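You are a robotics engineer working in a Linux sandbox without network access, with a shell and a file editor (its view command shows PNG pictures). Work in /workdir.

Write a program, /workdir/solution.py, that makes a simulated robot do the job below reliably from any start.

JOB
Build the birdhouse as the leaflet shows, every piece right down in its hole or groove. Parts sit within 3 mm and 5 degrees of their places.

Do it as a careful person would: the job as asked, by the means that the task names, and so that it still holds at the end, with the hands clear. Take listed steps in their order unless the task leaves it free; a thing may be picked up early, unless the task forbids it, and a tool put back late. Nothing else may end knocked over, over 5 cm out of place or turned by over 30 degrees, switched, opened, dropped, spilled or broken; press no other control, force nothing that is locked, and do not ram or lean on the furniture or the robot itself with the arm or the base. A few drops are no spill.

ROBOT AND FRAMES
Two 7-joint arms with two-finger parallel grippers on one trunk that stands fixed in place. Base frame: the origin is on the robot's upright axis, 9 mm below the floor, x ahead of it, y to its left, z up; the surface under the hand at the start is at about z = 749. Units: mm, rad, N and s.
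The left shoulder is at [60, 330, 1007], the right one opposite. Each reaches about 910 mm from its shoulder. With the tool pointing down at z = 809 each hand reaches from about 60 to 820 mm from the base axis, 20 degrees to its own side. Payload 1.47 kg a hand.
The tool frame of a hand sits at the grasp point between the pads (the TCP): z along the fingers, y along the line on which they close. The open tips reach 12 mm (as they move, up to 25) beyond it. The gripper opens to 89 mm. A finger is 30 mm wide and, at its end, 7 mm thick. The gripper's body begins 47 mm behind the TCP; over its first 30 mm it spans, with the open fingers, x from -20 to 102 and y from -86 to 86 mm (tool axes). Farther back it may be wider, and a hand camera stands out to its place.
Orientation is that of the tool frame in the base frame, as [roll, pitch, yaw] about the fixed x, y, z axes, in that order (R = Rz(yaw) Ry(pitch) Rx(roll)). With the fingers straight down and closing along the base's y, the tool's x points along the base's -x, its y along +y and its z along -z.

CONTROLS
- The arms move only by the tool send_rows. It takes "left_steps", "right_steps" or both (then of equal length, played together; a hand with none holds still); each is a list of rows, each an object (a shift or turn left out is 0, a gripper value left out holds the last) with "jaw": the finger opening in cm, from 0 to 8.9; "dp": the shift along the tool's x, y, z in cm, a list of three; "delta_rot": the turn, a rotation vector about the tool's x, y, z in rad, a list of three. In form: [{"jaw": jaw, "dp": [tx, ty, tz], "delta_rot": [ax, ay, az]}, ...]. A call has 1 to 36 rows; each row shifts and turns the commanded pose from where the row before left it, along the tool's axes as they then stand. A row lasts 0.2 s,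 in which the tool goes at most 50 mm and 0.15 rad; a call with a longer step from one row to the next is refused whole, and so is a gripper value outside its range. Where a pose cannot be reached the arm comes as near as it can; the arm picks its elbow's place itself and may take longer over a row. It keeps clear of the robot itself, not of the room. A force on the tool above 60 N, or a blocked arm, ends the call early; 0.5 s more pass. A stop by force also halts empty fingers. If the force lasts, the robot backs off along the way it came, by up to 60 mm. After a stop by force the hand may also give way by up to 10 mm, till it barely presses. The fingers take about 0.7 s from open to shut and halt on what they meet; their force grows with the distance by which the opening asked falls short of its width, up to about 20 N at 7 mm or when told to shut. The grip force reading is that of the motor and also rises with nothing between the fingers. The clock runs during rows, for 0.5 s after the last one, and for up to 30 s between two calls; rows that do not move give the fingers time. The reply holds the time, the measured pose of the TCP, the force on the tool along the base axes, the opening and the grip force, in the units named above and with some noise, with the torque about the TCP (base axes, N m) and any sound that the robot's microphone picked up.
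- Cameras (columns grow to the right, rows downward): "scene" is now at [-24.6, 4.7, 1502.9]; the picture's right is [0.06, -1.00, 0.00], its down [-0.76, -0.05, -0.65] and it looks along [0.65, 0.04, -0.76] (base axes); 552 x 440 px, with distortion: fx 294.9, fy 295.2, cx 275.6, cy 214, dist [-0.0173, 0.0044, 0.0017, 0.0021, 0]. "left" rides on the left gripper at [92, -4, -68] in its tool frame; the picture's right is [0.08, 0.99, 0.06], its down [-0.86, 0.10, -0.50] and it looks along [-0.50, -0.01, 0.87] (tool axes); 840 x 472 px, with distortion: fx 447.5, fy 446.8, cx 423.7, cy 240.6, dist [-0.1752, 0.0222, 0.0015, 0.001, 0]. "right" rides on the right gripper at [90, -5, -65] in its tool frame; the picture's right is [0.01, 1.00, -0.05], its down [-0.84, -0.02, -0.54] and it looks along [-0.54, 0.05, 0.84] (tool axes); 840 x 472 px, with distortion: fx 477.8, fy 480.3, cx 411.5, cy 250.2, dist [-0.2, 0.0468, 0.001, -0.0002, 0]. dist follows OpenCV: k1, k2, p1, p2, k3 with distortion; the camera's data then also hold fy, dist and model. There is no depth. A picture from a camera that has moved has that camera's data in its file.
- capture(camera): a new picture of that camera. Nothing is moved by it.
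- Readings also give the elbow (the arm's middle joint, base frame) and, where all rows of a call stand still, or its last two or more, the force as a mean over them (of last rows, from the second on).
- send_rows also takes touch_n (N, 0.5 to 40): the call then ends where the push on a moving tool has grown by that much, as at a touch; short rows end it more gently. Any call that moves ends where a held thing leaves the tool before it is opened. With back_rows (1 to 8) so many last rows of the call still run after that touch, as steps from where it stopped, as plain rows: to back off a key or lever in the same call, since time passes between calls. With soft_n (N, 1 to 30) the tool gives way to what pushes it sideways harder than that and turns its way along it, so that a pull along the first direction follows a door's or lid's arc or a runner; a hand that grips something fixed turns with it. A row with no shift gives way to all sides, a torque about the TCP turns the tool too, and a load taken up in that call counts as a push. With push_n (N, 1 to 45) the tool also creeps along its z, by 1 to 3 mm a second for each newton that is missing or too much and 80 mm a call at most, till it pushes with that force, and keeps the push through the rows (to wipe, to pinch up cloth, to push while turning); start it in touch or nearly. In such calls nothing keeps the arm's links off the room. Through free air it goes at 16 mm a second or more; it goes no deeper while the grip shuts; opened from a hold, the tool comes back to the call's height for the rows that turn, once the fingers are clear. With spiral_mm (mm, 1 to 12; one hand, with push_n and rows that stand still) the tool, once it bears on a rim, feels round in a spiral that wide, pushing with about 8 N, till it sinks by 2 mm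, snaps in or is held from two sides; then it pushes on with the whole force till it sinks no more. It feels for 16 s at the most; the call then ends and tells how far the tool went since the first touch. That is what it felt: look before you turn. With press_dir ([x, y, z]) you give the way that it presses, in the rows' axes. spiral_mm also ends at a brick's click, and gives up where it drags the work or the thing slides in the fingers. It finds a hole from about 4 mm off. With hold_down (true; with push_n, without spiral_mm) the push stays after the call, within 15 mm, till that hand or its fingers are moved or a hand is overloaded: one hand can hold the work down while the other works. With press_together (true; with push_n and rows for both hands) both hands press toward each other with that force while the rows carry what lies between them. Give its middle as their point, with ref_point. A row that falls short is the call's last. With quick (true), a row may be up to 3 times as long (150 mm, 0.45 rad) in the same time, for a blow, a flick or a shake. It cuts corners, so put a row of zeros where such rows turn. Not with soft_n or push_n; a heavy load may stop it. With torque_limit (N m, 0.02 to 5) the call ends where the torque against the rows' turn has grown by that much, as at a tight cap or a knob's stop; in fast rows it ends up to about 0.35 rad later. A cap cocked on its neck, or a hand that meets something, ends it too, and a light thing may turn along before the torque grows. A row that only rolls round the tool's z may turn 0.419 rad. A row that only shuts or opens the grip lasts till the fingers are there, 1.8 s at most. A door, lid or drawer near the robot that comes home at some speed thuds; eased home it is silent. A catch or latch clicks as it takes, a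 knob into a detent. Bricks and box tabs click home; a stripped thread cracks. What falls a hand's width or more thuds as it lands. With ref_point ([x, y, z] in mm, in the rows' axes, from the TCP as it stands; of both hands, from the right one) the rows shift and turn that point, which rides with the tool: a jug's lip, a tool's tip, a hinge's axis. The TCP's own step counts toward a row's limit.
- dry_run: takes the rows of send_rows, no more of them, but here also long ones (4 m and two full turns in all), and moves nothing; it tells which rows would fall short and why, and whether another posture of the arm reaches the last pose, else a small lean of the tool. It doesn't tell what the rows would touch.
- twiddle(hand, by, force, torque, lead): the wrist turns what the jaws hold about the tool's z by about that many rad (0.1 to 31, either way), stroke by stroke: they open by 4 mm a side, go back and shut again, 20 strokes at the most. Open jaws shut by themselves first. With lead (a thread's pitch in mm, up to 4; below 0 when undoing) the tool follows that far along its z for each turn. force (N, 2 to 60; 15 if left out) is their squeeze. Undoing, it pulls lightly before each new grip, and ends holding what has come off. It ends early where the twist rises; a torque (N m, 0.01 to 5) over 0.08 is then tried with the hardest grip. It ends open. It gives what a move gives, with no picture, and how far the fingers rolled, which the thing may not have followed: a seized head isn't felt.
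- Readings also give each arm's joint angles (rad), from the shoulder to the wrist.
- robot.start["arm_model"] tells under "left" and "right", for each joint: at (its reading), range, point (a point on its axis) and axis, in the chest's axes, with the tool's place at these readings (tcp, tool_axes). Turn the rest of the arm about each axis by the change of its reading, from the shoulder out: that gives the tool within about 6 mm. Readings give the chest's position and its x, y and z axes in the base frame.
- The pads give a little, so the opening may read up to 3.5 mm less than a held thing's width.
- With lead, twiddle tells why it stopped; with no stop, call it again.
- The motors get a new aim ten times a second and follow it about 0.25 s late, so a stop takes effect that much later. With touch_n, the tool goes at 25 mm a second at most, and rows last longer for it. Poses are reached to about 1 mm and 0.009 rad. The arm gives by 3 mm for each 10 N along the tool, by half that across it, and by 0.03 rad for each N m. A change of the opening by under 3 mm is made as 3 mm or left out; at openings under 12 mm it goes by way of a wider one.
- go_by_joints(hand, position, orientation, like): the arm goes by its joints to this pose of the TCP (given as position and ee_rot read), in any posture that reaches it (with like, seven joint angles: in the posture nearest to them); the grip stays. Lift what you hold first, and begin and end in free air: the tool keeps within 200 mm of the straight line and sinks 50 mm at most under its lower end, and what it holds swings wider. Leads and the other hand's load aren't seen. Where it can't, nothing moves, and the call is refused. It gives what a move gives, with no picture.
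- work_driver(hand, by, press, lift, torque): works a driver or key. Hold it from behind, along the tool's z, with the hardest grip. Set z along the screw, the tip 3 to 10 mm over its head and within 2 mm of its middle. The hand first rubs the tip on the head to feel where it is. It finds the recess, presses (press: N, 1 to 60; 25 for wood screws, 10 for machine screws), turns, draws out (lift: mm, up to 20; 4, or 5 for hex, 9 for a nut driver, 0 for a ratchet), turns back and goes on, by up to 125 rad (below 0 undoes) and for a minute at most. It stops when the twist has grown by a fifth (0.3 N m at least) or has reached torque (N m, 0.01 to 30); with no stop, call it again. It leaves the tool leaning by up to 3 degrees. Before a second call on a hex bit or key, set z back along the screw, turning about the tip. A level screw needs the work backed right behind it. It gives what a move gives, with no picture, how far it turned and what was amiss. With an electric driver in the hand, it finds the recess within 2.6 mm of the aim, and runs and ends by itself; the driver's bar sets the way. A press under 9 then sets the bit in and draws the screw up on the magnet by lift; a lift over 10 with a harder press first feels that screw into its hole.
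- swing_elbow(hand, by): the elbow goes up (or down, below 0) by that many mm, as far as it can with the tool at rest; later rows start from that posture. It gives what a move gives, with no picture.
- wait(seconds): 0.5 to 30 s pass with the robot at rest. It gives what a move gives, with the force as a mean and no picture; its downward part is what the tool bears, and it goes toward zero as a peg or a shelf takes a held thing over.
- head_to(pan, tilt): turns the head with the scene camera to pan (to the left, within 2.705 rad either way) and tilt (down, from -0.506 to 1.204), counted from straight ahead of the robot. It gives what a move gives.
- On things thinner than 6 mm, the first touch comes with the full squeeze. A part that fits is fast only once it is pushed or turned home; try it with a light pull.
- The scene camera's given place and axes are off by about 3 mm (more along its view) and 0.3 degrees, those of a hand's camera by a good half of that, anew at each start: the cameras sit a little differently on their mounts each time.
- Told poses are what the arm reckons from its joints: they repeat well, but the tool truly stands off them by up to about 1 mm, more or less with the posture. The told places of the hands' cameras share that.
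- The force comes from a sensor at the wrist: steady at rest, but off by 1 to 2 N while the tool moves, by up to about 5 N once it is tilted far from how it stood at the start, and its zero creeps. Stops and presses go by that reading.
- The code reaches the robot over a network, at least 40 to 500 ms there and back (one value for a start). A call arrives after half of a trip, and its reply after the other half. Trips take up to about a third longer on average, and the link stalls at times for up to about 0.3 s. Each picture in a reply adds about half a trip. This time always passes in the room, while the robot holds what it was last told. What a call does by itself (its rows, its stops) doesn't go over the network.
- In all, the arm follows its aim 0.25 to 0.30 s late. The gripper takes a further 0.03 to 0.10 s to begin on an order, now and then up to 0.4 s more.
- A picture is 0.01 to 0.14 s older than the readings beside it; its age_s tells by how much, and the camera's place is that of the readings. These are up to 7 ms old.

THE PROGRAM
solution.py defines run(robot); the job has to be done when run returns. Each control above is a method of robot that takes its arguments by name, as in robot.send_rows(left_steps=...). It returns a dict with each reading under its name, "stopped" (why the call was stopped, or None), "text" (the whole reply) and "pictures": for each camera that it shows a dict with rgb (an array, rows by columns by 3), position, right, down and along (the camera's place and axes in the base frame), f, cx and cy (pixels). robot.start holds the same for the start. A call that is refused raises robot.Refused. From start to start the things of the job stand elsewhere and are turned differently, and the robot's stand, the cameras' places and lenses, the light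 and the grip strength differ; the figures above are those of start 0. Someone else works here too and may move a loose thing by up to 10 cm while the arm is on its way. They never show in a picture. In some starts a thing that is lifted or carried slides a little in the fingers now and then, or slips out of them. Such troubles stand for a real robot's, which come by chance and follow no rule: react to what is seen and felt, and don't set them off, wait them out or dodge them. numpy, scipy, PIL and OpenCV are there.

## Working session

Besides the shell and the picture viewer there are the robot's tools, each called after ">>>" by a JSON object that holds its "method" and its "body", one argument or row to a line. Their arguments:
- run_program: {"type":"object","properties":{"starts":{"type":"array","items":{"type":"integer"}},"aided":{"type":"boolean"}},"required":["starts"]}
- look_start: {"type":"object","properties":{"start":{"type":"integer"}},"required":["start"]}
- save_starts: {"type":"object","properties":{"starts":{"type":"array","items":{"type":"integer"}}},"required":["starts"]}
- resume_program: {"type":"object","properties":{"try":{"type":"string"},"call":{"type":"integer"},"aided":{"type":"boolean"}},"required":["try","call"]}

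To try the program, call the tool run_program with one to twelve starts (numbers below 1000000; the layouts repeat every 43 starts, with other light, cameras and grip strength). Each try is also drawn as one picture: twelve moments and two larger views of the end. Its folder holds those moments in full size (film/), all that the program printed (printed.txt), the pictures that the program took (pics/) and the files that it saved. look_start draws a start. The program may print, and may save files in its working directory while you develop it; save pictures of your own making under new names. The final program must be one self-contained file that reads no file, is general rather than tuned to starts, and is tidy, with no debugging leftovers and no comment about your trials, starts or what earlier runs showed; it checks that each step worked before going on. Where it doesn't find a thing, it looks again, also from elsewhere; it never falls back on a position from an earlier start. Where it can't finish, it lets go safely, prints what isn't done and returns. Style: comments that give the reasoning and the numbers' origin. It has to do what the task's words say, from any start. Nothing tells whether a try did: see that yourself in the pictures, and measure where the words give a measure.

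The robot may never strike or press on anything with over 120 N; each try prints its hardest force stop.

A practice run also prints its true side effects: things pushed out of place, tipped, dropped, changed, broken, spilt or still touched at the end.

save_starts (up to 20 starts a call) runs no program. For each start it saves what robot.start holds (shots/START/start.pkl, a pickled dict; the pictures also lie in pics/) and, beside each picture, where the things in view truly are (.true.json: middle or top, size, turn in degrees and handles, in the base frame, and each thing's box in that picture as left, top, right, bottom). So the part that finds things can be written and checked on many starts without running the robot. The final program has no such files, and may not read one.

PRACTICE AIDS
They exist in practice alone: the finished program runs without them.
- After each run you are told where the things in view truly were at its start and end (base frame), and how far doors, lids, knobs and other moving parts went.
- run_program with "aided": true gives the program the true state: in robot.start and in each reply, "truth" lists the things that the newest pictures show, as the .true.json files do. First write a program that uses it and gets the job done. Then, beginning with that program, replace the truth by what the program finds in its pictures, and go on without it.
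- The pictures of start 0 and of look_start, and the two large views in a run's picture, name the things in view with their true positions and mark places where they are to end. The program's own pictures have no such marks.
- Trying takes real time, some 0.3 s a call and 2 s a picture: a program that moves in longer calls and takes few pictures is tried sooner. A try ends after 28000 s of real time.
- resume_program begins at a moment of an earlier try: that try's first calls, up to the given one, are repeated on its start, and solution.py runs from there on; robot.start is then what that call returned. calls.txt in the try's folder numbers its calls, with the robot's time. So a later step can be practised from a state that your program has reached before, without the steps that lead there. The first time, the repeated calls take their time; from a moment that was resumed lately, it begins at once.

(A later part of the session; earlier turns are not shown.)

```bash
cd /workdir/dev; cat src/70_rig.py; cat t19.py t21.py drop_tail.py resume_tail.py e4.py mkres.py
```

```text
# ----------------------------------------------------------------------------------------------
# The robot's controls
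# ----------------------------------------------------------------------------------------------


def rows_through(start, poses, step, turn=0.14):
    """Rows that lead from start through the poses, none longer than step (mm) or turn."""
    rows = []
    for T in poses:
        D = inv(start) @ T
        count = int(max(norm(D[:3, 3]) / step, norm(rotvec(D)) / turn)) + 1
        each = rotvec(D) / count
        rows += [{"dp": (rot(-k * each) @ D[:3, 3] / count / 10).tolist(),
                  "delta_rot": each.tolist()} for k in range(count)]
        start = T
    return rows


class Rig:
    def __init__(self, robot):
        self.robot, self.reading = robot, robot.start
        self.mounts = {camera: pose() for camera in ("scene", *SIDE)}  # corrections, once measured
        self.lenses = {}  # each hand's camera in its tool frame

    def tool(self, hand):
        return pose(self.reading[hand + "_position"],
                    Rotation.from_euler("xyz", self.reading[hand + "_ee_rot"]).as_matrix())

    def opening(self, hand):
        return float(np.clip(self.reading[hand + "_opening"], 0, 89))

    def bodies(self, hand):
        return arm_bodies(hand, self.tool(hand), self.opening(hand))

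    def look(self, camera):
        picture = self.robot.capture(camera=camera)["pictures"][camera]
        screens = [body for hand in SIDE if hand != camera for body in self.bodies(hand)]
        if camera == "scene":
            return View(picture, camera, self.mounts[camera], None, screens)
        tool = self.tool(camera)
        screens.append(Thing("hand", tool, shape=hand_shape(round(self.opening(camera)))))
        view = View(picture, camera, self.mounts[camera], tool, screens)
        self.lenses[camera] = inv(tool) @ view.T
        return view

    def send(self, hand, rows, **options):
        """Play the rows, and one to settle; returns why they were stopped, or None."""
        rows = rows + [{}]
        for i in range(0, len(rows), 36):
            self.reading = self.robot.send_rows(**{hand + "_steps": rows[i:i + 36]}, **options)
            if self.reading["stopped"]:
                break
        return self.reading["stopped"]

    def move(self, hand, poses, step, **options):
        return self.send(hand, rows_through(self.tool(hand), poses, step), **options)

    def jaws(self, hand, opening):
        if abs(opening - self.opening(hand)) > 1:
            self.send(hand, [{"jaw": min(opening, 89) / 10}])

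    def force(self, hand):
        return np.array(self.reading[hand + "_contact_force"])

    def press(self, hand, rows, force, **options):
        """Play the rows while the tool presses straight down with the force."""
        down = self.tool(hand)[:3, :3].T @ -Z
        return self.send(hand, rows, push_n=force, press_dir=down.tolist(), **options)

    def reaches(self, hand, poses):
        """Whether the arm could go through these poses."""
        rows = rows_through(self.tool(hand), poses[::-(len(poses) // 34 + 1)][::-1], 2000, 4)
        try:
            text = self.robot.dry_run(**{hand + "_steps": rows})["text"]
        except self.robot.Refused:  # too long to be tried: the planner's own model has to do
            return True
        if "fall short" in text: debug("dry", text[:400])
        return "fall short" not in text

    def go_by_joints(self, hand, T, outer):
        """Go to a pose with the elbow straight up, and the last four joints near outer."""
        to = wrist(hand, T) - shoulder(hand)
        spread = corner_angle(UPPER_ARM, norm(to), LOWER_ARM)
        pitch = np.arccos(unit(to)[2]) - spread - ELBOW_OFF
        self.reading = self.robot.go_by_joints(
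            hand=hand, position=T[:3, 3].tolist(),
            orientation=Rotation.from_matrix(T[:3, :3]).as_euler("xyz").tolist(),
            like=[float(q) for q in (-SIDE[hand] * azimuth(to), pitch, 0, *outer)])

    def unwind(self, hand):
        """In rows, joints 1 and 3 wind up against each other till one is at its end: undo that."""
        joints = self.reading[hand + "_joint angles"]
        if abs(joints[2]) > 0.35:
            with contextlib.suppress(self.robot.Refused):
                self.go_by_joints(hand, self.tool(hand), joints[3:])
            if abs(joints[2]) > 0.8 or abs(self.reading[hand + "_joint angles"][2]) > 0.2: debug("   unwound", np.array(joints), np.array(self.reading[hand + "_joint angles"]))


def in_steps(tool, now, wanted):
    """The pose of the tool that brings its load from now nearest to wanted.

    The arm moves in whole steps of 1 mm and half a degree about the base axes. A step of tilt
    shifts the load's foot by less than 1 mm, so the best mix of the two is taken."""
    step, tcp = np.radians(0.5), tool[:3, 3]
    turn = rotvec(wanted @ inv(now))
    choices = []
    for up in itertools.product((0, 1), repeat=3):
        made = (np.floor(turn / step) + up) * step
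        shift = wanted[:3, 3] - tcp - rot(made) @ (now[:3, 3] - tcp)
        miss = np.r_[(shift - shift.round())[:2], (made - turn) * (45, 45, 60)]
        choices.append((norm(miss), pose(tcp + shift.round(), rot(made) @ tool[:3, :3])))
    return min(choices, key=lambda choice: choice[0])[1]


def home(hand):
    return pose((340, 410 * SIDE[hand], 1100), attitude(0 * Z, 0))


# recovery planning on recorded falls
from tools import *
import sys
cases=pickle.load(open('falls016.pkl','rb'));recs={}
def case(i):
    run,s,sn,ix=cases[i]
    if s not in recs: recs.clear();recs[s]=Rec(s,run)
    r=recs[s];d=r.snaps[sn];vs,d['views']=d['views'],[];S,_=r.state(sn);d['views']=vs;p=S.things[ix]
    S.things=[t for t in S.things if t is p or t in S.base or t.kind not in WALLS+['fence']]
    return S,p
if __name__=='__main__':
  for i in (1,6,7,8,12,18,19,23,24,25,33,34,38,39):
    S,p=case(i);t=time.time();out=[]
    for _ in range(5):
        sl=Slides(S,p);st=raising(sl);tag='to' 
        if not st: st=sl.into_the_open();tag='open'
        if not st: out.append('NONE');break
        out.append(('TIP %d'%round(st.outcome[2,2]) if st.steady else tag,st.hand,len(st.tools),st.opening));p.T=st.outcome
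        if st.steady: break
        n=p.T[:3,1]*np.sign(p.T[2,1]);c=p.middle;p.T=pose((*c[:2],S.z+3*S.scale),rot(turn_between(n,Z)))@pose(-c)@p.T
    print(i,out,p.middle,round(time.time()-t))
def topview(S,p,extra=()):
    im=np.full((420,620,3),255,np.uint8);px=lambda P:np.c_[310-P[:,1]/2,500-P[:,0]/2].astype(np.int32)
    cv2.polylines(im,[cv2.convexHull(px(S.table.corners))],True,(0,150,0))
    for t in sorted(S.things,key=lambda t:t is p):
        cv2.polylines(im,[cv2.convexHull(px(t.corners))],True,(255,0,0) if t is p else (0,0,0))
        if t not in S.base: cv2.putText(im,t.kind[:9],tuple(px(t.middle[None])[0]-(20,0)),0,.35,(0,0,200))
    for T in extra: cv2.polylines(im,[cv2.convexHull(px(p.at(T).corners))],True,(255,0,255))
    return im
# whole recovery planning on recorded falls, with ideal outcomes
from t19 import *
def plan_for(S,p):
    B=Builder.__new__(Builder);B.scene=S;B.load=None;B.failures=Counter()
    F=S.one('floor')
    place=[pl for pl in STEPS[p.kind][1] if all(apart(t,F.seat(*pl))>10 for t in S.all(p.kind) if t is not p)][0]
    return B.choose([p],B.destination(S,p,place))
if __name__=='__main__':
  for i in map(int,sys.argv[1:]):
    S,p=case(i);t=time.time();out=[];m0=p.middle;T0=p.T
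    for _ in range(6):
        pl=plan_for(S,p)
        if pl.target: out.append('PLAN %.1f %s %s'%(pl.cost,pl.grip.style[::2],pl.target.base.kind));break
        sl=Slides(S,p);st=p.kind in WALLS and raising(sl);tag='to' 
        if not st: st=sl.into_the_open();tag='open'
        if not st: out.append('NONE');break
        out.append(('TIP %d'%round(st.outcome[2,2]) if st.steady else tag,st.hand[0],len(st.tools),st.opening));p.T=st.outcome
        if not st.steady:
            r=max(S.rests(p)+[r@level(0,0,0,k*2*np.pi/p.shape.turns) for r in S.rests(p) for k in range(p.shape.turns)],key=lambda r:r[2,:3]@p.T[2,:3]);c=p.middle
            p.T=pose((*c[:2],p.at(r).middle[2]),rot(turn_between(p.T[:3,:3]@r[2,:3],Z)))@pose(-c)@p.T
    print(i,p.kind,m0-S.z*Z,T0[2,:3],out,round(time.time()-t),flush=True)
# practice only: let go of pieces in mid-carry, to exercise the recovery
DROP = {"plain wall": 1, "window wall": 1, "door wall": 1, "fence": 1, "perch": 1}
_B = {}
_binit = Builder.__init__
def _bi(self, robot):
    _binit(self, robot); _B.update(b=self, rng=np.random.default_rng(int(robot.start["pictures"]["left"]["f"] * 10)), done=set(), armed=False)
Builder.__init__ = _bi
_insert = Builder.insert
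def _ins(self, stand):
    _B["armed"] = self.load not in _B["done"] and _B["rng"].random() < DROP.get(self.load.kind, 0)
    _B["done"].add(self.load)
    return _insert(self, stand)
Builder.insert = _ins
_travel = Builder.travel
def _tr(self, hand, end):
    if not (_B["armed"] and self.loaded(hand)): return _travel(self, hand, end)
    _B["armed"] = False
    lack, across, down = self.route(hand, end)
    if lack > 15: return _travel(self, hand, end)
    rows = rows_through(self.rig.tool(hand), across, 45) + [{}]
    k = _B["rng"].integers(0, len(rows)); rows[k]["jaw"] = min(8.9, (self.rig.opening(hand) + 8) / 10)
    debug("   DROP", self.load.kind, k, len(rows))
    self.rig.send(hand, rows[:k + 2]); self.rig.jaws(hand, 0); self.mind_load()
    return _travel(self, hand, end)
Builder.travel = _tr
_persist = Builder.persist
def _ps(self, *a):
    try: _persist(self, *a)
    except Stuck as e:
        debug("   SKIP", e); snap("skip", self.scene, [])
        if self.load or "post" in str(e): raise
Builder.persist = _ps
# practice only: take the builder's state over from an earlier try
_survey = Builder.survey
def _resume(self):
    o = self.robot.start
    if o["time"] < 1: return _survey(self)
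    R = pickle.load(open("/workdir/dev/resume.pkl", "rb"))
    key = min(R, key=lambda k: abs(R[k]["time"] - o["time"]) + 10 * norm(R[k]["at"] - np.r_[o["left_position"], o["right_position"], o["left_joint angles"]]))
    r = R[key]; d = r["snap"]; S = self.scene; debug("RESUMED", key, o["time"], r["time"])
    S.z, S.scale, S.tints = d["z"], d["scale"], d["tints"]; S.table = Thing("table", d["table"][0], 1, Shape([box(*2 * d["table"][1][:2], S.z - 1, S.z)]))
    S.things = [Thing(*x[:3]) for x in d["things"]]; S.base = {S.things[a]: S.things[b] for a, b in d["base"].items()}
    self.rig.mounts.update(r["mounts"]); self.rig.lenses = r["lenses"]; F = S.one("floor")
    for t in S.group(F)[1:]:
        self.seats[t] = inv(F.T) @ min((like for p in STEPS[t.kind][1] for like in likenesses(t, F.seat(*p))), key=lambda T: norm(t.at(T).corners - t.corners).max())
    S.things = [t for t in S.things if t in S.base or t.corners[:, 2].min() < S.z + 60]
    self.resumed = True
Builder.survey = _resume
def _b(self):
    self.survey()
    kind = "window wall"
    self.persist(lambda: self.put_in(kind, STEPS[kind][1][0]), STEPS[kind][1][0])
Builder.build = _b
ROUNDS = 4
# mkres.py run:start:snap ... -> resume.pkl with the builder's state just after that snapshot; prints the call numbers
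from tools import *
import sys
R=pickle.load(open('resume.pkl','rb')) if os.path.exists('resume.pkl') else {}
for a in sys.argv[1:]:
    run,s,sn=a.split(':');sn=int(sn);r=Rec(s,run)
    n=[i for i,l in enumerate(r.log) if '#%d'%sn in l.split()][0]
    k=[i for i,c in enumerate(r.calls) if c[3]<=n and c[0] in('send_rows','go_by_joints') and not isinstance(c[2],str)][-1];o=r.calls[k][2]
    mounts,lenses={},{}
    for d in r.snaps[:sn+1][::-1]+r.snaps[sn+1:]:
        for num,c,T,tool,h,T0 in d['views']:
            if c not in mounts:
                if d['tag']=='survey': T0=T
                v=View(r.pic(num),c,np.eye(4));mounts[c]=inv(v.told)@T0
                if tool is not None: lenses[c]=inv(tool)@T0
    lines=open(r.dir+'/calls.txt').readlines();num=int(lines[k-len(r.calls)].split()[0])
    R[a]=dict(time=o['time'],at=np.r_[o['left_position'],o['right_position'],o['left_joint angles']],snap=r.snaps[sn],mounts=mounts,lenses=lenses)
    print(a,'try',r.dir.split('/')[-1],'call',num,lines[k-len(r.calls)].strip(),o['time'])
pickle.dump(R,open('resume.pkl','wb'))
```

```bash
cd /workdir/dev; cat src/10_frames.py src/20_shapes.py
```

```text
import contextlib
import heapq
import itertools
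from collections import Counter, namedtuple
from functools import lru_cache

import cv2
import numpy as np
from scipy import ndimage
from scipy.spatial import ConvexHull
from scipy.spatial.transform import Rotation

cv2.setNumThreads(1)

# ----------------------------------------------------------------------------------------------
# Poses: 4 x 4 matrices in the base frame, mm and rad
# ----------------------------------------------------------------------------------------------

X, Y, Z = np.eye(3)


def rot(vector):
    return cv2.Rodrigues(np.asarray(vector, float))[0]


def turn_between(a, b):
    """The shortest turn from one unit vector to another, as a rotation vector."""
    axis = np.cross(a, b)
    return np.arctan2(norm(axis), a @ b) * (unit(axis) if norm(axis) > 1e-8 else X)


def rotvec(R):
    return Rotation.from_matrix(R[:3, :3]).as_rotvec()


def pose(p=(0, 0, 0), R=None):
    T = np.eye(4)
    T[:3, 3] = p
    if R is not None:
        T[:3, :3] = R
    return T


def level(x, y, z, yaw=0.0):
    return pose((x, y, z), rot(yaw * Z))


def inv(T):
    return pose(-T[:3, :3].T @ T[:3, 3], T[:3, :3].T)


def apply(T, points):
    return np.asarray(points, float) @ T[:3, :3].T + T[:3, 3]


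def shifted(T, by):
    return pose(T[:3, 3] + by, T[:3, :3])


def norm(v):
    return np.linalg.norm(v, axis=-1)


def unit(v):
    return v / np.maximum(norm(v), 1e-9)[..., None]


def wrap(angle):
    return (angle + np.pi) % (2 * np.pi) - np.pi


def azimuth(v):
    return np.arctan2(v[1], v[0])


def corner_angle(a, b, opposite):
    return np.arccos(np.clip((a * a + b * b - opposite ** 2) / (2 * a * b), -1, 1))


def level_move(a, b):
    """The shift and the turn about z that best take the points a to the points b."""
    u, v = a - a.mean(0), b - b.mean(0)
    R = rot(np.arctan2(np.cross(u, v)[:, 2].sum(), (u * v)[:, :2].sum()) * Z)
    return pose((b.mean(0) - R @ a.mean(0)) * (1, 1, 0), R)


def tilt_of(T):
    return np.arccos(np.clip(T[2, 2], -1, 1))


# ----------------------------------------------------------------------------------------------
# Shapes: unions of convex prisms, with flat marks for holes and windows
# ----------------------------------------------------------------------------------------------

TABLE, WOOD, PINE, WHITE, CREAM, PINK, MINT, BLUE, YELLOW, RED, DARK = range(11)


def rectangle(width, depth, x=0.0, y=0.0):
    return np.array([(-1, -1), (1, -1), (1, 1), (-1, 1)]) * (width / 2, depth / 2) + (x, y)


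def circle(diameter, x=0.0, y=0.0):
    """A 20-gon whose sides are on average as far out as the circle."""
    a = np.arange(20) * np.pi / 10
    return 0.504 * diameter * np.stack([np.cos(a), np.sin(a)], 1) + (x, y)


def in_plane(outline, at, axis=2):
    return np.insert(np.asarray(outline, float), axis, at, axis=1)


class Prism:
    """A convex outline drawn out along one axis; a round one may have its rims bevelled."""

    def __init__(self, outline, low, high, colour=DARK, axis=2, bevel=0.0):
        rings = [in_plane(outline, at, axis) for at in (low + bevel, high - bevel)]
        if bevel:
            inner = outline - bevel * unit(outline)
            rings = [in_plane(inner, low, axis), *rings, in_plane(inner, high, axis)]
        n = len(outline)
        self.colour = colour
        self.corners = np.vstack(rings)
        self.faces = [np.array([a[i - 1], a[i], b[i], b[i - 1]])
                      for a, b in zip(rings, rings[1:]) for i in range(n)] + [rings[0], rings[-1]]
        first = np.array([f[:3] for f in self.faces])
        normals = unit(np.cross(first[:, 1] - first[:, 0], first[:, 2] - first[:, 1]))
        outward = ((first[:, 0] - self.corners.mean(0)) * normals).sum(1)
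        self.normals = m = normals * np.sign(outward)[:, None]
        self.offsets = (m * first[:, 0]).sum(1)
        bands = [[m[-2]] * n, *m[:-2].reshape(-1, n, 3), [m[-1]] * n]
        self.edges = [(a[i - 1], a[i], below[i], above[i])
                      for a, below, above in zip(rings, bands, bands[1:]) for i in range(n)]
        self.edges += [(a[i - 1], b[i - 1], band[i - 1], band[i])
                       for a, b, band in zip(rings, rings[1:], bands[1:]) for i in range(n)]


def box(width, depth, low, high, colour=DARK, x=0.0, y=0.0):
    return Prism(rectangle(width, depth, x, y), low, high, colour)


class Mark:
    """A hole's mouth or a painted patch on a face that looks along +-axis."""

    def __init__(self, outline, at, colour=DARK, axis=2, side=1):
        self.corners = in_plane(outline, at, axis)
        self.normal = side * np.eye(3)[axis]
        self.colour = colour
        self.slab = Prism(outline, at - 0.1, at + 0.1, colour, axis)


class Shape:
    EDGE_STEP = 1.0  # mm between the samples along an edge

    def __init__(self, prisms, marks=(), turns=1):
        self.prisms, self.marks = prisms, marks
        self.paint = prisms[0].colour
        self.turns = turns  # so many turns about z look alike
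        self.normals = np.vstack([p.normals for p in prisms])
        self.offsets = np.concatenate([p.offsets for p in prisms])
        self.starts = np.cumsum([0] + [len(p.offsets) for p in prisms[:-1]])
        self.corners = np.vstack([p.corners for p in prisms])
        self.low, self.high = self.corners.min(0), self.corners.max(0)
        self.middle = (self.low + self.high) / 2
        self.radius = norm(self.corners - self.middle).max()

    def distance(self, points):
        """A lower bound of the distance to the surface; below 0 inside."""
        beyond = points @ self.normals.T - self.offsets
        return np.maximum.reduceat(beyond, self.starts, axis=1).min(1)

    def entries(self, eye, points, grow=0.0):
        """How far along each line from eye (0) to a point (1) it enters each prism, if at all."""
        if len(points) > 2000:  # in parts, to spare the memory
            return np.vstack([self.entries(eye, part, grow) for part in np.array_split(points, 2)])
        along = (points - eye) @ self.normals.T
        along[np.abs(along) < 1e-9] = 1e-9
        t = (self.offsets + grow - self.normals @ eye) / along
        enter = np.maximum.reduceat(np.where(along < 0, t, 0), self.starts, axis=1)
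        leave = np.minimum.reduceat(np.where(along > 0, t, 1), self.starts, axis=1)
        return np.where(enter < leave, enter, np.inf)

    @lru_cache(None)
    def edge_samples(self):
        """Points on the outer edges: place, direction and the normals of the two faces."""
        lines = [e for p in self.prisms for e in p.edges]
        lines += [(m.corners[i - 1], m.corners[i], m.normal, m.normal)
                  for m in self.marks for i in range(len(m.corners))]
        rows = []
        for a, b, n1, n2 in lines:
            count = max(1, round(norm(b - a) / self.EDGE_STEP))
            points = a + np.outer((np.arange(count) + 0.5) / count, b - a)
            rows.append(np.hstack([points, np.tile(np.r_[unit(b - a), n1, n2], (count, 1))]))
        p, d, n1, n2 = np.split(np.vstack(rows), 4, axis=1)
        # Where another prism adjoins either face, this is a seam and not an edge.
        keep = norm(n1 - n2) < 1e-6
        keep |= ((self.distance(p + 0.3 * n1 - 0.1 * n2) > 0)
                 & (self.distance(p + 0.3 * n2 - 0.1 * n1) > 0))
        return p[keep], d[keep], n1[keep], n2[keep]

    @lru_cache(None)
    def surface_samples(self, count):
        """About count points spread over the outside: place, normal, colour, area of each."""
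        fans = [(f[0], f[i - 1], f[i], n, p.colour) for p in self.prisms
                for f, n in zip(p.faces, p.normals) for i in range(2, len(f))]
        a, b, c, normals, colours = (np.array(column) for column in zip(*fans))
        areas = np.cumsum(norm(np.cross(b - a, c - a)) / 2)
        k = np.arange(count) + 0.5
        i = np.searchsorted(areas, k / count * areas[-1])
        uv = np.outer(k, (0.754878, 0.569840)) % 1  # the evenly spread R2 sequence
        uv = np.where(uv.sum(1, keepdims=True) > 1, 1 - uv, uv)
        points = a[i] + uv[:, :1] * (b - a)[i] + uv[:, 1:] * (c - a)[i]
        normals, colours = normals[i], colours[i]
        for m in self.marks:
            colours[(points @ m.slab.normals.T < m.slab.offsets).all(1)] = m.colour
        keep = self.distance(points + 0.2 * normals) > 0
        return points[keep], normals[keep], colours[keep], areas[-1] / count

    @lru_cache(None)
    def rests(self):
        """The poses in which it can rest on the plane z = 0, the upright one first."""
        centre = self.surface_samples(400)[0].mean(0)
        planes = ConvexHull(self.corners).equations
        found = {}
        for plane in sorted(planes, key=lambda plane: plane[2]):
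            foot = centre - (plane[:3] @ centre + plane[3]) * plane[:3]
            if (planes[:, :3] @ foot + planes[:, 3]).max() < 0.01:
                found.setdefault((round(plane[2], 1), round(plane[3])),
                                 pose(-plane[3] * Z, rot(turn_between(plane[:3], -Z))))
        return list(found.values())


# The kit at scale 1, as measured in rectified close-ups; all pieces share one scale, which is
# measured at each start. Each piece's origin is the middle of its foot. The floor's y axis
# points to the back of the house.
FLOOR_TOP, RACK_TOP, HOLE_DEPTH = 22, 24, 14
HOUSE_Y, POST_AT = 26, 55
POST_HOLES = [(i * POST_AT, HOUSE_Y + j * POST_AT) for j in (1, -1) for i in (1, -1)]
PERCH_HOLE, DOOR_HOLE = (0, -62), 62
FENCE_SLOTS = [(50, -87), (-50, -87)]
RACK_PERCH, RACK_CHIMNEY = (-24, -40), (26, -40)
WALLS = ["plain wall", "window wall", "window wall", "door wall"]
# For each piece that has one: its rack, how deep it stands in it, and where.
RACKS = {"post": ("post rack", 13, [(x, 45) for x in (-99, -33, 33, 99)]),
         "fence": ("post rack", HOLE_DEPTH, [(-90, -40), (90, -40)]),
         "perch": ("post rack", HOLE_DEPTH, [RACK_PERCH]),
         "chimney": ("post rack", 12, [RACK_CHIMNEY]),
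         **{kind: ("wall rack", HOLE_DEPTH, [(x, y) for x in (-64, 64) for y in (-45, 45)])
            for kind in WALLS}}
QUARTERS = list(itertools.product((1, -1), repeat=2))


def wall_shape(colour, patches):
    marks = [Mark(outline, 3 * side, paint, 1, side) for outline, paint in patches
             for side in (1, -1)]
    return Shape([box(95, 6, 0, 98.6, colour)], marks, 2)


def fence_shape():
    picket = np.array([(-6, 18), (6, 18), (6, 47), (0, 53), (-6, 47)])
    pickets = [Prism(picket + (x, 0), -4, 4, WHITE, 1) for x in (-24, -8, 8, 24)]
    return Shape([box(60, 8, 0, 18, WHITE), box(56, 4, 33, 39, WHITE)] + pickets, turns=2)


def roof_shape():
    slope = np.array([(80, 0), (80, 9), (10.5, 65), (5, 60)])
    gable = [(-70, 0), (70, 0), (70, 8), (5, 59), (-5, 59), (-70, 8)]
    return Shape([box(22, 166, 61, 88, BLUE), Prism(slope, -83, 83, BLUE, 1),
                  Prism(slope * (-1, 1), -83, 83, BLUE, 1), Prism(gable, -72, 72, CREAM, 1)],
                 [Mark(rectangle(11, 11), 88)], 2)


SHAPES = {
    "floor": Shape(
        [box(190, 208, 0, FLOOR_TOP, WOOD)],
        [Mark(rectangle(15, 15, *at), FLOOR_TOP) for at in POST_HOLES]
        + [Mark(rectangle(61, 9, *at), FLOOR_TOP) for at in FENCE_SLOTS]
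        + [Mark(circle(10.7, *PERCH_HOLE), FLOOR_TOP)]),
    "post rack": Shape(
        [box(260, 136, 0, RACK_TOP, WOOD)],
        [Mark(circle(10, *RACK_PERCH), RACK_TOP),
         Mark(rectangle(10, 10, *RACK_CHIMNEY), RACK_TOP)]),
    "wall rack": Shape([box(250, 120, 0, RACK_TOP, WOOD)], turns=2),
    "post": Shape(
        [box(14, 14, 0, 113, WHITE), Prism(circle(8), 113, 120.4, PINE)]
        + [box(8.4, 8.4, 13, 113, WHITE, 7.8 * i, 7.8 * j) for i, j in QUARTERS], turns=4),
    "plain wall": wall_shape(MINT, []),
    "window wall": wall_shape(CREAM, [(rectangle(57, 39, 0, 57), BLUE)]),
    "door wall": wall_shape(PINK, [(circle(32, 0, DOOR_HOLE), DARK)]),
    "perch": Shape([Prism(circle(28), 44, 56, YELLOW, bevel=1.2),
                    Prism(circle(10), 0, 46, PINE, bevel=0.8)], turns=20),
    "fence": fence_shape(),
    "ceiling": Shape(
        [box(140, 140, 0, 9, PINE), box(29.5, 29.5, 9, 33, PINE)],
        [Mark(circle(9, i * POST_AT, j * POST_AT), 9) for i, j in QUARTERS], 4),
    "roof": roof_shape(),
    "chimney": Shape(
        [box(22, 22, 12, 41, RED), box(25.7, 25.7, 41, 45, RED), box(10, 10, 0, 12, PINE)],
        [Mark(circle(12), 45)], 4),
    "leaflet": Shape([Prism([(-95, 0), (95, 0), (42, 265)], -210, 210, WHITE, 0)]),
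}


class Thing:
    """A shape at a pose and a scale."""

    def __init__(self, kind, T, scale=1.0, shape=None):
        self.kind, self.T, self.scale = kind, T, scale
        self.shape = shape or SHAPES[kind]

    def at(self, T):
        return Thing(self.kind, T, self.scale, self.shape)

    def world(self, points):
        return apply(self.T, self.scale * np.asarray(points))

    def local(self, points):
        return (points - self.T[:3, 3]) @ self.T[:3, :3] / self.scale

    def seat(self, x, y, z, yaw=0.0):
        return self.T @ level(*self.scale * np.array([x, y, z]), yaw)

    def distance(self, points):
        return self.scale * self.shape.distance(self.local(points))

    @property
    def middle(self):
        return self.world(self.shape.middle)

    @property
    def radius(self):
        return self.scale * self.shape.radius

    @property
    def corners(self):
        return self.world(self.shape.corners)

    def gap(self, other, enough):
        """The distance to another thing, up to enough. The nearest points lie on an edge."""
        least = enough
        if (other.distance(self.middle[None])[0] < self.radius + enough
                and self.distance(other.middle[None])[0] < other.radius + enough):
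            for a, b in ((self, other), (other, self)):
                points = b.local(a.world(a.shape.edge_samples()[0][::3]))
                outside = np.maximum(b.shape.low - points, points - b.shape.high).max(1)
                near = points[b.scale * outside < least]
                least = b.scale * b.shape.distance(near).min(initial=least / b.scale)
        return least


def finger_reach(opening):
    """How far the tips stand beyond the TCP: they swing on 55 mm links (12 open, 25 at most)."""
    return np.sqrt(55 ** 2 - (opening / 2 - 9) ** 2) - 30


@lru_cache(None)
def hand_shape(opening):
    """The gripper in its tool frame, as outlined in the other hand's pictures."""
    g, tip = opening / 2, finger_reach(opening)
    prisms = [Prism([(-21, -47), (21, -47), (38, -150), (-38, -150)], -52, 52, axis=1)]
    knuckle = np.array([(g + 3, tip - 38), (g + 18, tip - 38), (min(g + 50, 86), tip - 66),
                        (min(g + 50, 86), tip - 85), (40, -95), (5, -47)])
    for side in (1, -1):
        prisms += [box(31, 6.5, tip - 42, tip, y=side * (g + 3.25)),
                   box(17, 13, tip - 42, tip - 5, y=side * (g + 6.5)),
                   Prism(knuckle * (side, 1), -15, 15, axis=0)]
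    return Shape(prisms)


@lru_cache(None)
def bulk_shape(opening):
    """The gripper with its camera, the plug on its back and the wrist, for keeping clear."""
    return Shape(hand_shape(opening).prisms + [
        box(100, 60, -150, -52, x=70), box(30, 50, -150, -80, x=-43), box(90, 90, -300, -150)])


FOREARM = Shape([box(100, 120, -50, 390)])  # from the wrist's centre along z to the elbow
```

```bash
cd /workdir/dev; cat src/50_scene.py
```

```text
# ----------------------------------------------------------------------------------------------
# What stands where
# ----------------------------------------------------------------------------------------------

TABLE_GUESS = 745  # the height of the top as told, good to about 15 mm; it is then measured
PLAIN = 0.55  # a right pose has from this share of its edges borne out up to 0.9
SURE = 0.42  # halfway from there to 0.3, the most that a wrong pose gets by chance
LIKELY = 0.33  # enough for a thing that is looked for only where it is expected
CLEARLY = 0.04  # more support than fits of one and the same pose differ by
LARGE = ("roof", "floor", "post rack", "wall rack", "ceiling", "leaflet")


class Trouble(Exception):
    """A step didn't work, and may be tried again."""


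class Lost(Trouble):
    """A thing has to be looked for again."""

    def __init__(self, thing, why):
        super().__init__(f"the {thing.kind} {why}")
        self.thing = thing


class Stuck(Exception):
    """The job can't be finished."""


def carried(things, T):
    """Copies of things that stand together, with the first at T."""
    return [t.at(T @ inv(things[0].T) @ t.T) for t in things]


def adopt(things, copies):
    for thing, copy in zip(things, copies):
        thing.T, thing.scale = copy.T, copy.scale


class Scene:
    def __init__(self):
        self.z, self.scale = TABLE_GUESS, 1.0
        self.table = None
        self.tints = {}  # of the table top, for each camera
        self.things = []
        self.base = {}  # for a piece, the rack or floor that it stands in

    def all(self, kind):
        return [t for t in self.things if t.kind == kind]

    def one(self, kind):
        return self.all(kind)[0]

    def group(self, thing):
        """The things that move as one with this thing, the lowest first."""
        base = self.base.get(thing, thing)
        return [base] + [t for t in self.things if self.base.get(t) is base]

    def besides(self, things):
        return [t for t in self.things if t not in things]

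    def with_things(self, things):
        other = Scene()
        vars(other).update(vars(self), things=things)
        return other

    def free_seats(self, piece):
        """The places for the piece in its rack that no other piece takes up: (rack, pose)."""
        if piece.kind not in RACKS:
            return []
        name, depth, places = RACKS[piece.kind]
        rack = self.one(name)
        seats = [rack.seat(*at, RACK_TOP - depth) for at in places]
        return [(rack, T) for T in seats
                if all(piece.at(T).gap(t, 2) > 1 for t in self.besides([piece, rack]))]

    def grid(self, z, step):
        return plane_grid(self.table.corners.min(0), self.table.corners.max(0), z, step)

    def inland(self, points):
        """How far the points are inside the table's outline, seen from above."""
        return (self.table.shape.high - np.abs(self.table.local(points)))[..., :2].min(-1)

    def overhang(self, thing):
        """How far a thing juts out over the table's far or side edges, where walls may stand."""
        normals, offsets = self.table.shape.normals[:4], self.table.shape.offsets[:4]
        away = normals @ self.table.local(np.zeros(3)) < offsets
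        return (self.table.local(thing.corners) @ normals.T - offsets)[:, away].max()

    def clearance(self, bodies, things, enough):
        least = min(enough, *(body.corners[:, 2].min() - self.z for body in bodies))
        for body, thing in itertools.product(bodies, things):
            least = body.gap(thing, least)
        return least

    def rests(self, thing):
        return [pose(self.scale * T[:3, 3] + self.z * Z, T[:3, :3]) for T in thing.shape.rests()]

    def evidence(self, views, known):
        return [Evidence(view, self.tints[view.camera], known) for view in views]

    def find_table(self, views):
        middle = plane_grid((350, -400), (750, 400), self.z, 8)
        for camera in {v.camera for v in views}:
            self.tints[camera] = table_tint([v for v in views if v.camera == camera], middle)
        grid = plane_grid((100, -1000), (1300, 1000), self.z, 8)
        green = mean_evidence(self.evidence(views, []), grid, TABLE) < -0.2
        green = cv2.morphologyEx(green.astype(np.uint8), cv2.MORPH_OPEN, np.ones((3, 3)))
        count, labels, stats, _ = cv2.connectedComponentsWithStats(green)
        if count < 2:
            raise Trouble("the table isn't in sight")
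        top = grid[labels == 1 + stats[1:, cv2.CC_STAT_AREA].argmax()]
        centre, size, degrees = cv2.minAreaRect(top[:, :2].astype(np.float32))
        self.table = Thing("table", level(*centre, 0, np.radians(degrees)), 1.0,
                           Shape([box(*size, self.z - 1, self.z)]))

    def search(self, things, views, near=None, free=False, seats=(), surveying=False):
        """Look for things that stand together: (support of their edges, copies as found).

        They are sought on the table (within near, a place and a distance) and at the seats; if
        free, in any attitude up to the house's height."""
        first, known = things[0], self.besides(things)
        evidence = self.evidence(views, known)
        for e in evidence * (not surveying):
            e.keep_to(self.table)
        big = first.shape.radius > 90
        rests = self.rests(first)[:1 if big and not free else None]
        points, normals, paints, _ = first.shape.surface_samples(400)
        paint = first.shape.paint
        heights = set()
        for rest in rests:
            upper = (paints == paint) & (normals @ rest[2, :3] > -0.5)
            heights.add(10 * round(apply(rest, first.scale * points[upper])[:, 2].mean() / 10))
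        spots = []
        for z in self.z + np.arange(10, 160, 25) if free else sorted(heights):
            grid = self.grid(z, 8 if big else 4)
            allowed = self.inland(grid) > 0.35 * first.radius
            if near is not None:
                allowed &= norm((grid - near[0])[..., :2]) < near[1]
            spots += likely_spots(evidence, grid, allowed, paint, 0.8 * first.radius, 5)
        template = Template(things, big and not free)
        best = (-np.inf, 0.0, things)

        def contest(poses, sunk=big):
            nonlocal best
            for T in poses:
                copies = carried(things, T)
                share, copy = self.try_pose(copies, views, known, free, surveying), copies[0]
                colour = template.scores(copy.T[None, :3, :3], copy.middle[None], evidence)[0]
                if (colour > 0.1 and share + 0.5 * colour > best[0]
                        and (sunk or self.clearance([copy], known, 0) > -4)):
                    best = (share + 0.5 * colour, share, copies)

        # By colour, the sides of these look much alike.
        ways = {"floor": (0, 1, 2, 3), "roof": (0, 1), "post rack": (0, 2)}.get(first.kind, (0,))
        contest(seats, True)
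        for i, T in enumerate(rough_poses(first, template, rests, spots, evidence, free, 3)[:12]):
            if i < 2 or best[1] < PLAIN:
                contest(T @ level(0, 0, 0, k * np.pi / 2) for k in ways)
        if first.kind == "post rack":  # three of its posts also fit if it is taken one pitch off
            contest([best[2][0].seat(pitch, 0, 0) for pitch in (66, -66)])
        if len(rests) > 1 and best[1]:  # colour tells well where it lies, but hardly which way
            contest(rough_poses(first, template, rests, [best[2][0].middle], evidence, free, 12))
        if first.kind in WALLS and best[1]:  # it is all but square
            middle = pose(first.scale * first.shape.middle)
            contest([best[2][0].T @ middle @ pose(R=rot(k * np.pi / 2 * Y)) @ inv(middle)
                     for k in (1, 2, 3)])
        return best[1:]

    def try_pose(self, things, views, known, free, surveying):
        """Fit things from a rough pose, and tell how well the pictures bear them out."""
        first = things[0]
        fresh = not self.besides(self.all("leaflet"))  # the table's height isn't measured yet
        unknown = fresh or first.kind == "leaflet"  # nor is the thing's scale
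        tilt = 0.2 if free else 0.1 if tilt_of(first.T) > 0.5 else 0.0
        rise = 8 if free or fresh else 1
        turn = min(0.3, 15 / first.radius)
        freedoms = [Freedom(things, pose(first.middle if tilt else first.T[:3, 3]),
                            (8, 8, rise, tilt, tilt, turn, 0.06 * unknown))]
        as_told = [v.T for v in views]
        if surveying and first.radius > 60:
            freedoms += mount_errors(views)
        for reach in (24, 10) if unknown else (12,):
            fit(things, views, known, freedoms, reach, 8)
        share, amount = edge_support(things, views, known)
        for view, T in zip(views, as_told):
            view.T = T
        return share * amount / (amount + 5)

    def kit(self, kind):
        """A new thing, with the pieces that come in it."""
        base = Thing(kind, pose(), self.scale)
        stock = {"post rack": ["post", "fence"], "wall rack": ["plain wall"]}.get(kind, [])
        return [base] + [Thing(name, base.seat(*at, RACK_TOP - RACKS[name][1]), self.scale)
                         for name in stock for at in RACKS[name][2]]

    def find_missing(self, views, enough):
        """Look for the large things not yet found, the plainest first; returns those still missing.

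        Each one found explains a part of the views, so that the others may then stand out."""
        def missing():
            return [kind for kind in LARGE if not self.all(kind)]

        before = missing()
        for kind in before:
            share, things = self.search(self.kit(kind), views, surveying=True)
            debug("found", kind, share)
            if share > enough:
                self.things += things
                self.base.update({t: things[0] for t in things[1:]})
                if kind == "wall rack":
                    self.tell_walls(things[1:], views)
                if kind in ("roof", "floor", "post rack"):
                    self.calibrate(views)
        return before if missing() == before else self.find_missing(views, enough)

    def tell_walls(self, walls, views):
        """Give the four walls the kinds whose paints fit them best, taken together."""
        total = Counter()
        for wall, kind in itertools.product(walls, set(WALLS)):
            points, normals, paints, _ = SHAPES[kind].surface_samples(400)
            points, normals = wall.world(points), normals @ wall.T[:3, :3].T
            for view in views:
                pixels = view.project(points)[0]
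                facing = (normals * unit(view.eye - points)).sum(1)
                seen = (view.shows(pixels) & (facing > 0.2)
                        & ~hidden(view.eye, points, self.things + view.hands, wall))
                misfits = paint_misfits(tints(view.sample(pixels)), self.tints[view.camera])
                total[wall, kind] += (seen * facing) @ misfits[np.arange(len(paints)), paints]
        kinds = min(itertools.permutations(WALLS),
                    key=lambda kinds: sum(total[pair] for pair in zip(walls, kinds)))
        for wall, kind in zip(walls, kinds):
            wall.kind, wall.shape = kind, SHAPES[kind]

    def calibrate(self, views):
        """Fit the things, the table's height, the kit's scale and the cameras' mounts at once."""
        things = self.besides(self.all("leaflet"))
        feet = [pose(self.group(t)[0].T[:3, 3]) for t in things]
        freedoms = [on_table(self.group(t), 3, 0.03) for t in things if t not in self.base]
        freedoms.append(Freedom(things, feet, (0, 0, 5, 0, 0, 0, 0.02)))
        fit(things, views, self.things, freedoms + mount_errors(views) + arm_errors(views), 8, 2)
        self.z, self.scale = things[0].T[2, 3], things[0].scale

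    def track(self, thing, views):
        """Follow a small move of a thing, with all that stands with it; False if it is gone."""
        group = self.group(thing)
        if edge_support([thing], views, self.things)[1] < 20:  # too little of it is in sight
            debug("   track", thing.kind, "unseen")
            return True
        askew, others = tilt_of(group[0].T) > 0.05, self.besides(group)
        spread = (3, 3, 0.3, 0.01 * askew, 0.01 * askew, 4 / group[0].radius)
        share, copies = -1, group
        for shift in 7 * np.array([0 * X, X, -X, Y, -Y]):
            if share < PLAIN:
                moved = carried(group, shifted(group[0].T, shift))
                fit(moved, views, others, [Freedom(moved, pose(moved[0].middle), spread)], 12, 6)
                support = min(edge_support(some, views, others + moved)[0]
                              for some in (moved, [moved[group.index(thing)]]))
                if support > share + 2 * CLEARLY:
                    share, copies = support, moved
        debug("   track", thing.kind, share, copies[0].middle - group[0].middle)
        if share > LIKELY:
            adopt(group, copies)
        snap("track", self, views)
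        return share > LIKELY

    def locate(self, thing, views, near, goal, enough):
        """Look for a thing that may have been moved or have fallen, even into its goal, and for
        whatever else in the views has moved. Returns whether it is found, and where it seems to be."""
        snap("refind", self, views)
        for base in self.besides(list(self.base) + [thing] * (thing.kind in HOLDS)):
            if not self.track(base, views):
                share, copies = self.search(self.group(base), views,
                                            near if base is thing else (base.middle, 160))
                debug("   refound", base.kind, share, copies[0].middle)
                if share > SURE:
                    adopt(self.group(base), copies)
                elif thing in self.group(base):
                    return False, copies[0].middle
        if thing.kind not in HOLDS or thing in self.base and self.track(thing, views):
            return True, thing.middle
        self.base.pop(thing, None)
        racked = self.free_seats(thing)
        seats = [T for _, T in racked] + [goal, thing.T]
        share, (copy,) = self.search([thing], views, near, False, seats)
        near = (copy.middle, 0) if share > PLAIN else near
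        other, (askew,) = self.search([thing], views, near, True, seats + [copy.T])
        debug("   refound", thing.kind, share, copy.middle, tilt_of(copy.T), "free", other, askew.middle, tilt_of(askew.T))
        if other > share + 0.08:  # with more freedom, a fit is always a little better
            share, copy = other, askew
        if thing.kind == "plain wall" and copy.T[2, 2] < 0:  # it is the same either way up
            copy.T = copy.seat(*2 * copy.shape.middle) @ pose(R=rot(np.pi * Y))
        if share > enough:
            thing.T = copy.T
            self.base.update({thing: rack for rack, T in racked if apart(thing, T) < 8})
        snap("refind", self, views)
        return share > enough, copy.middle
```

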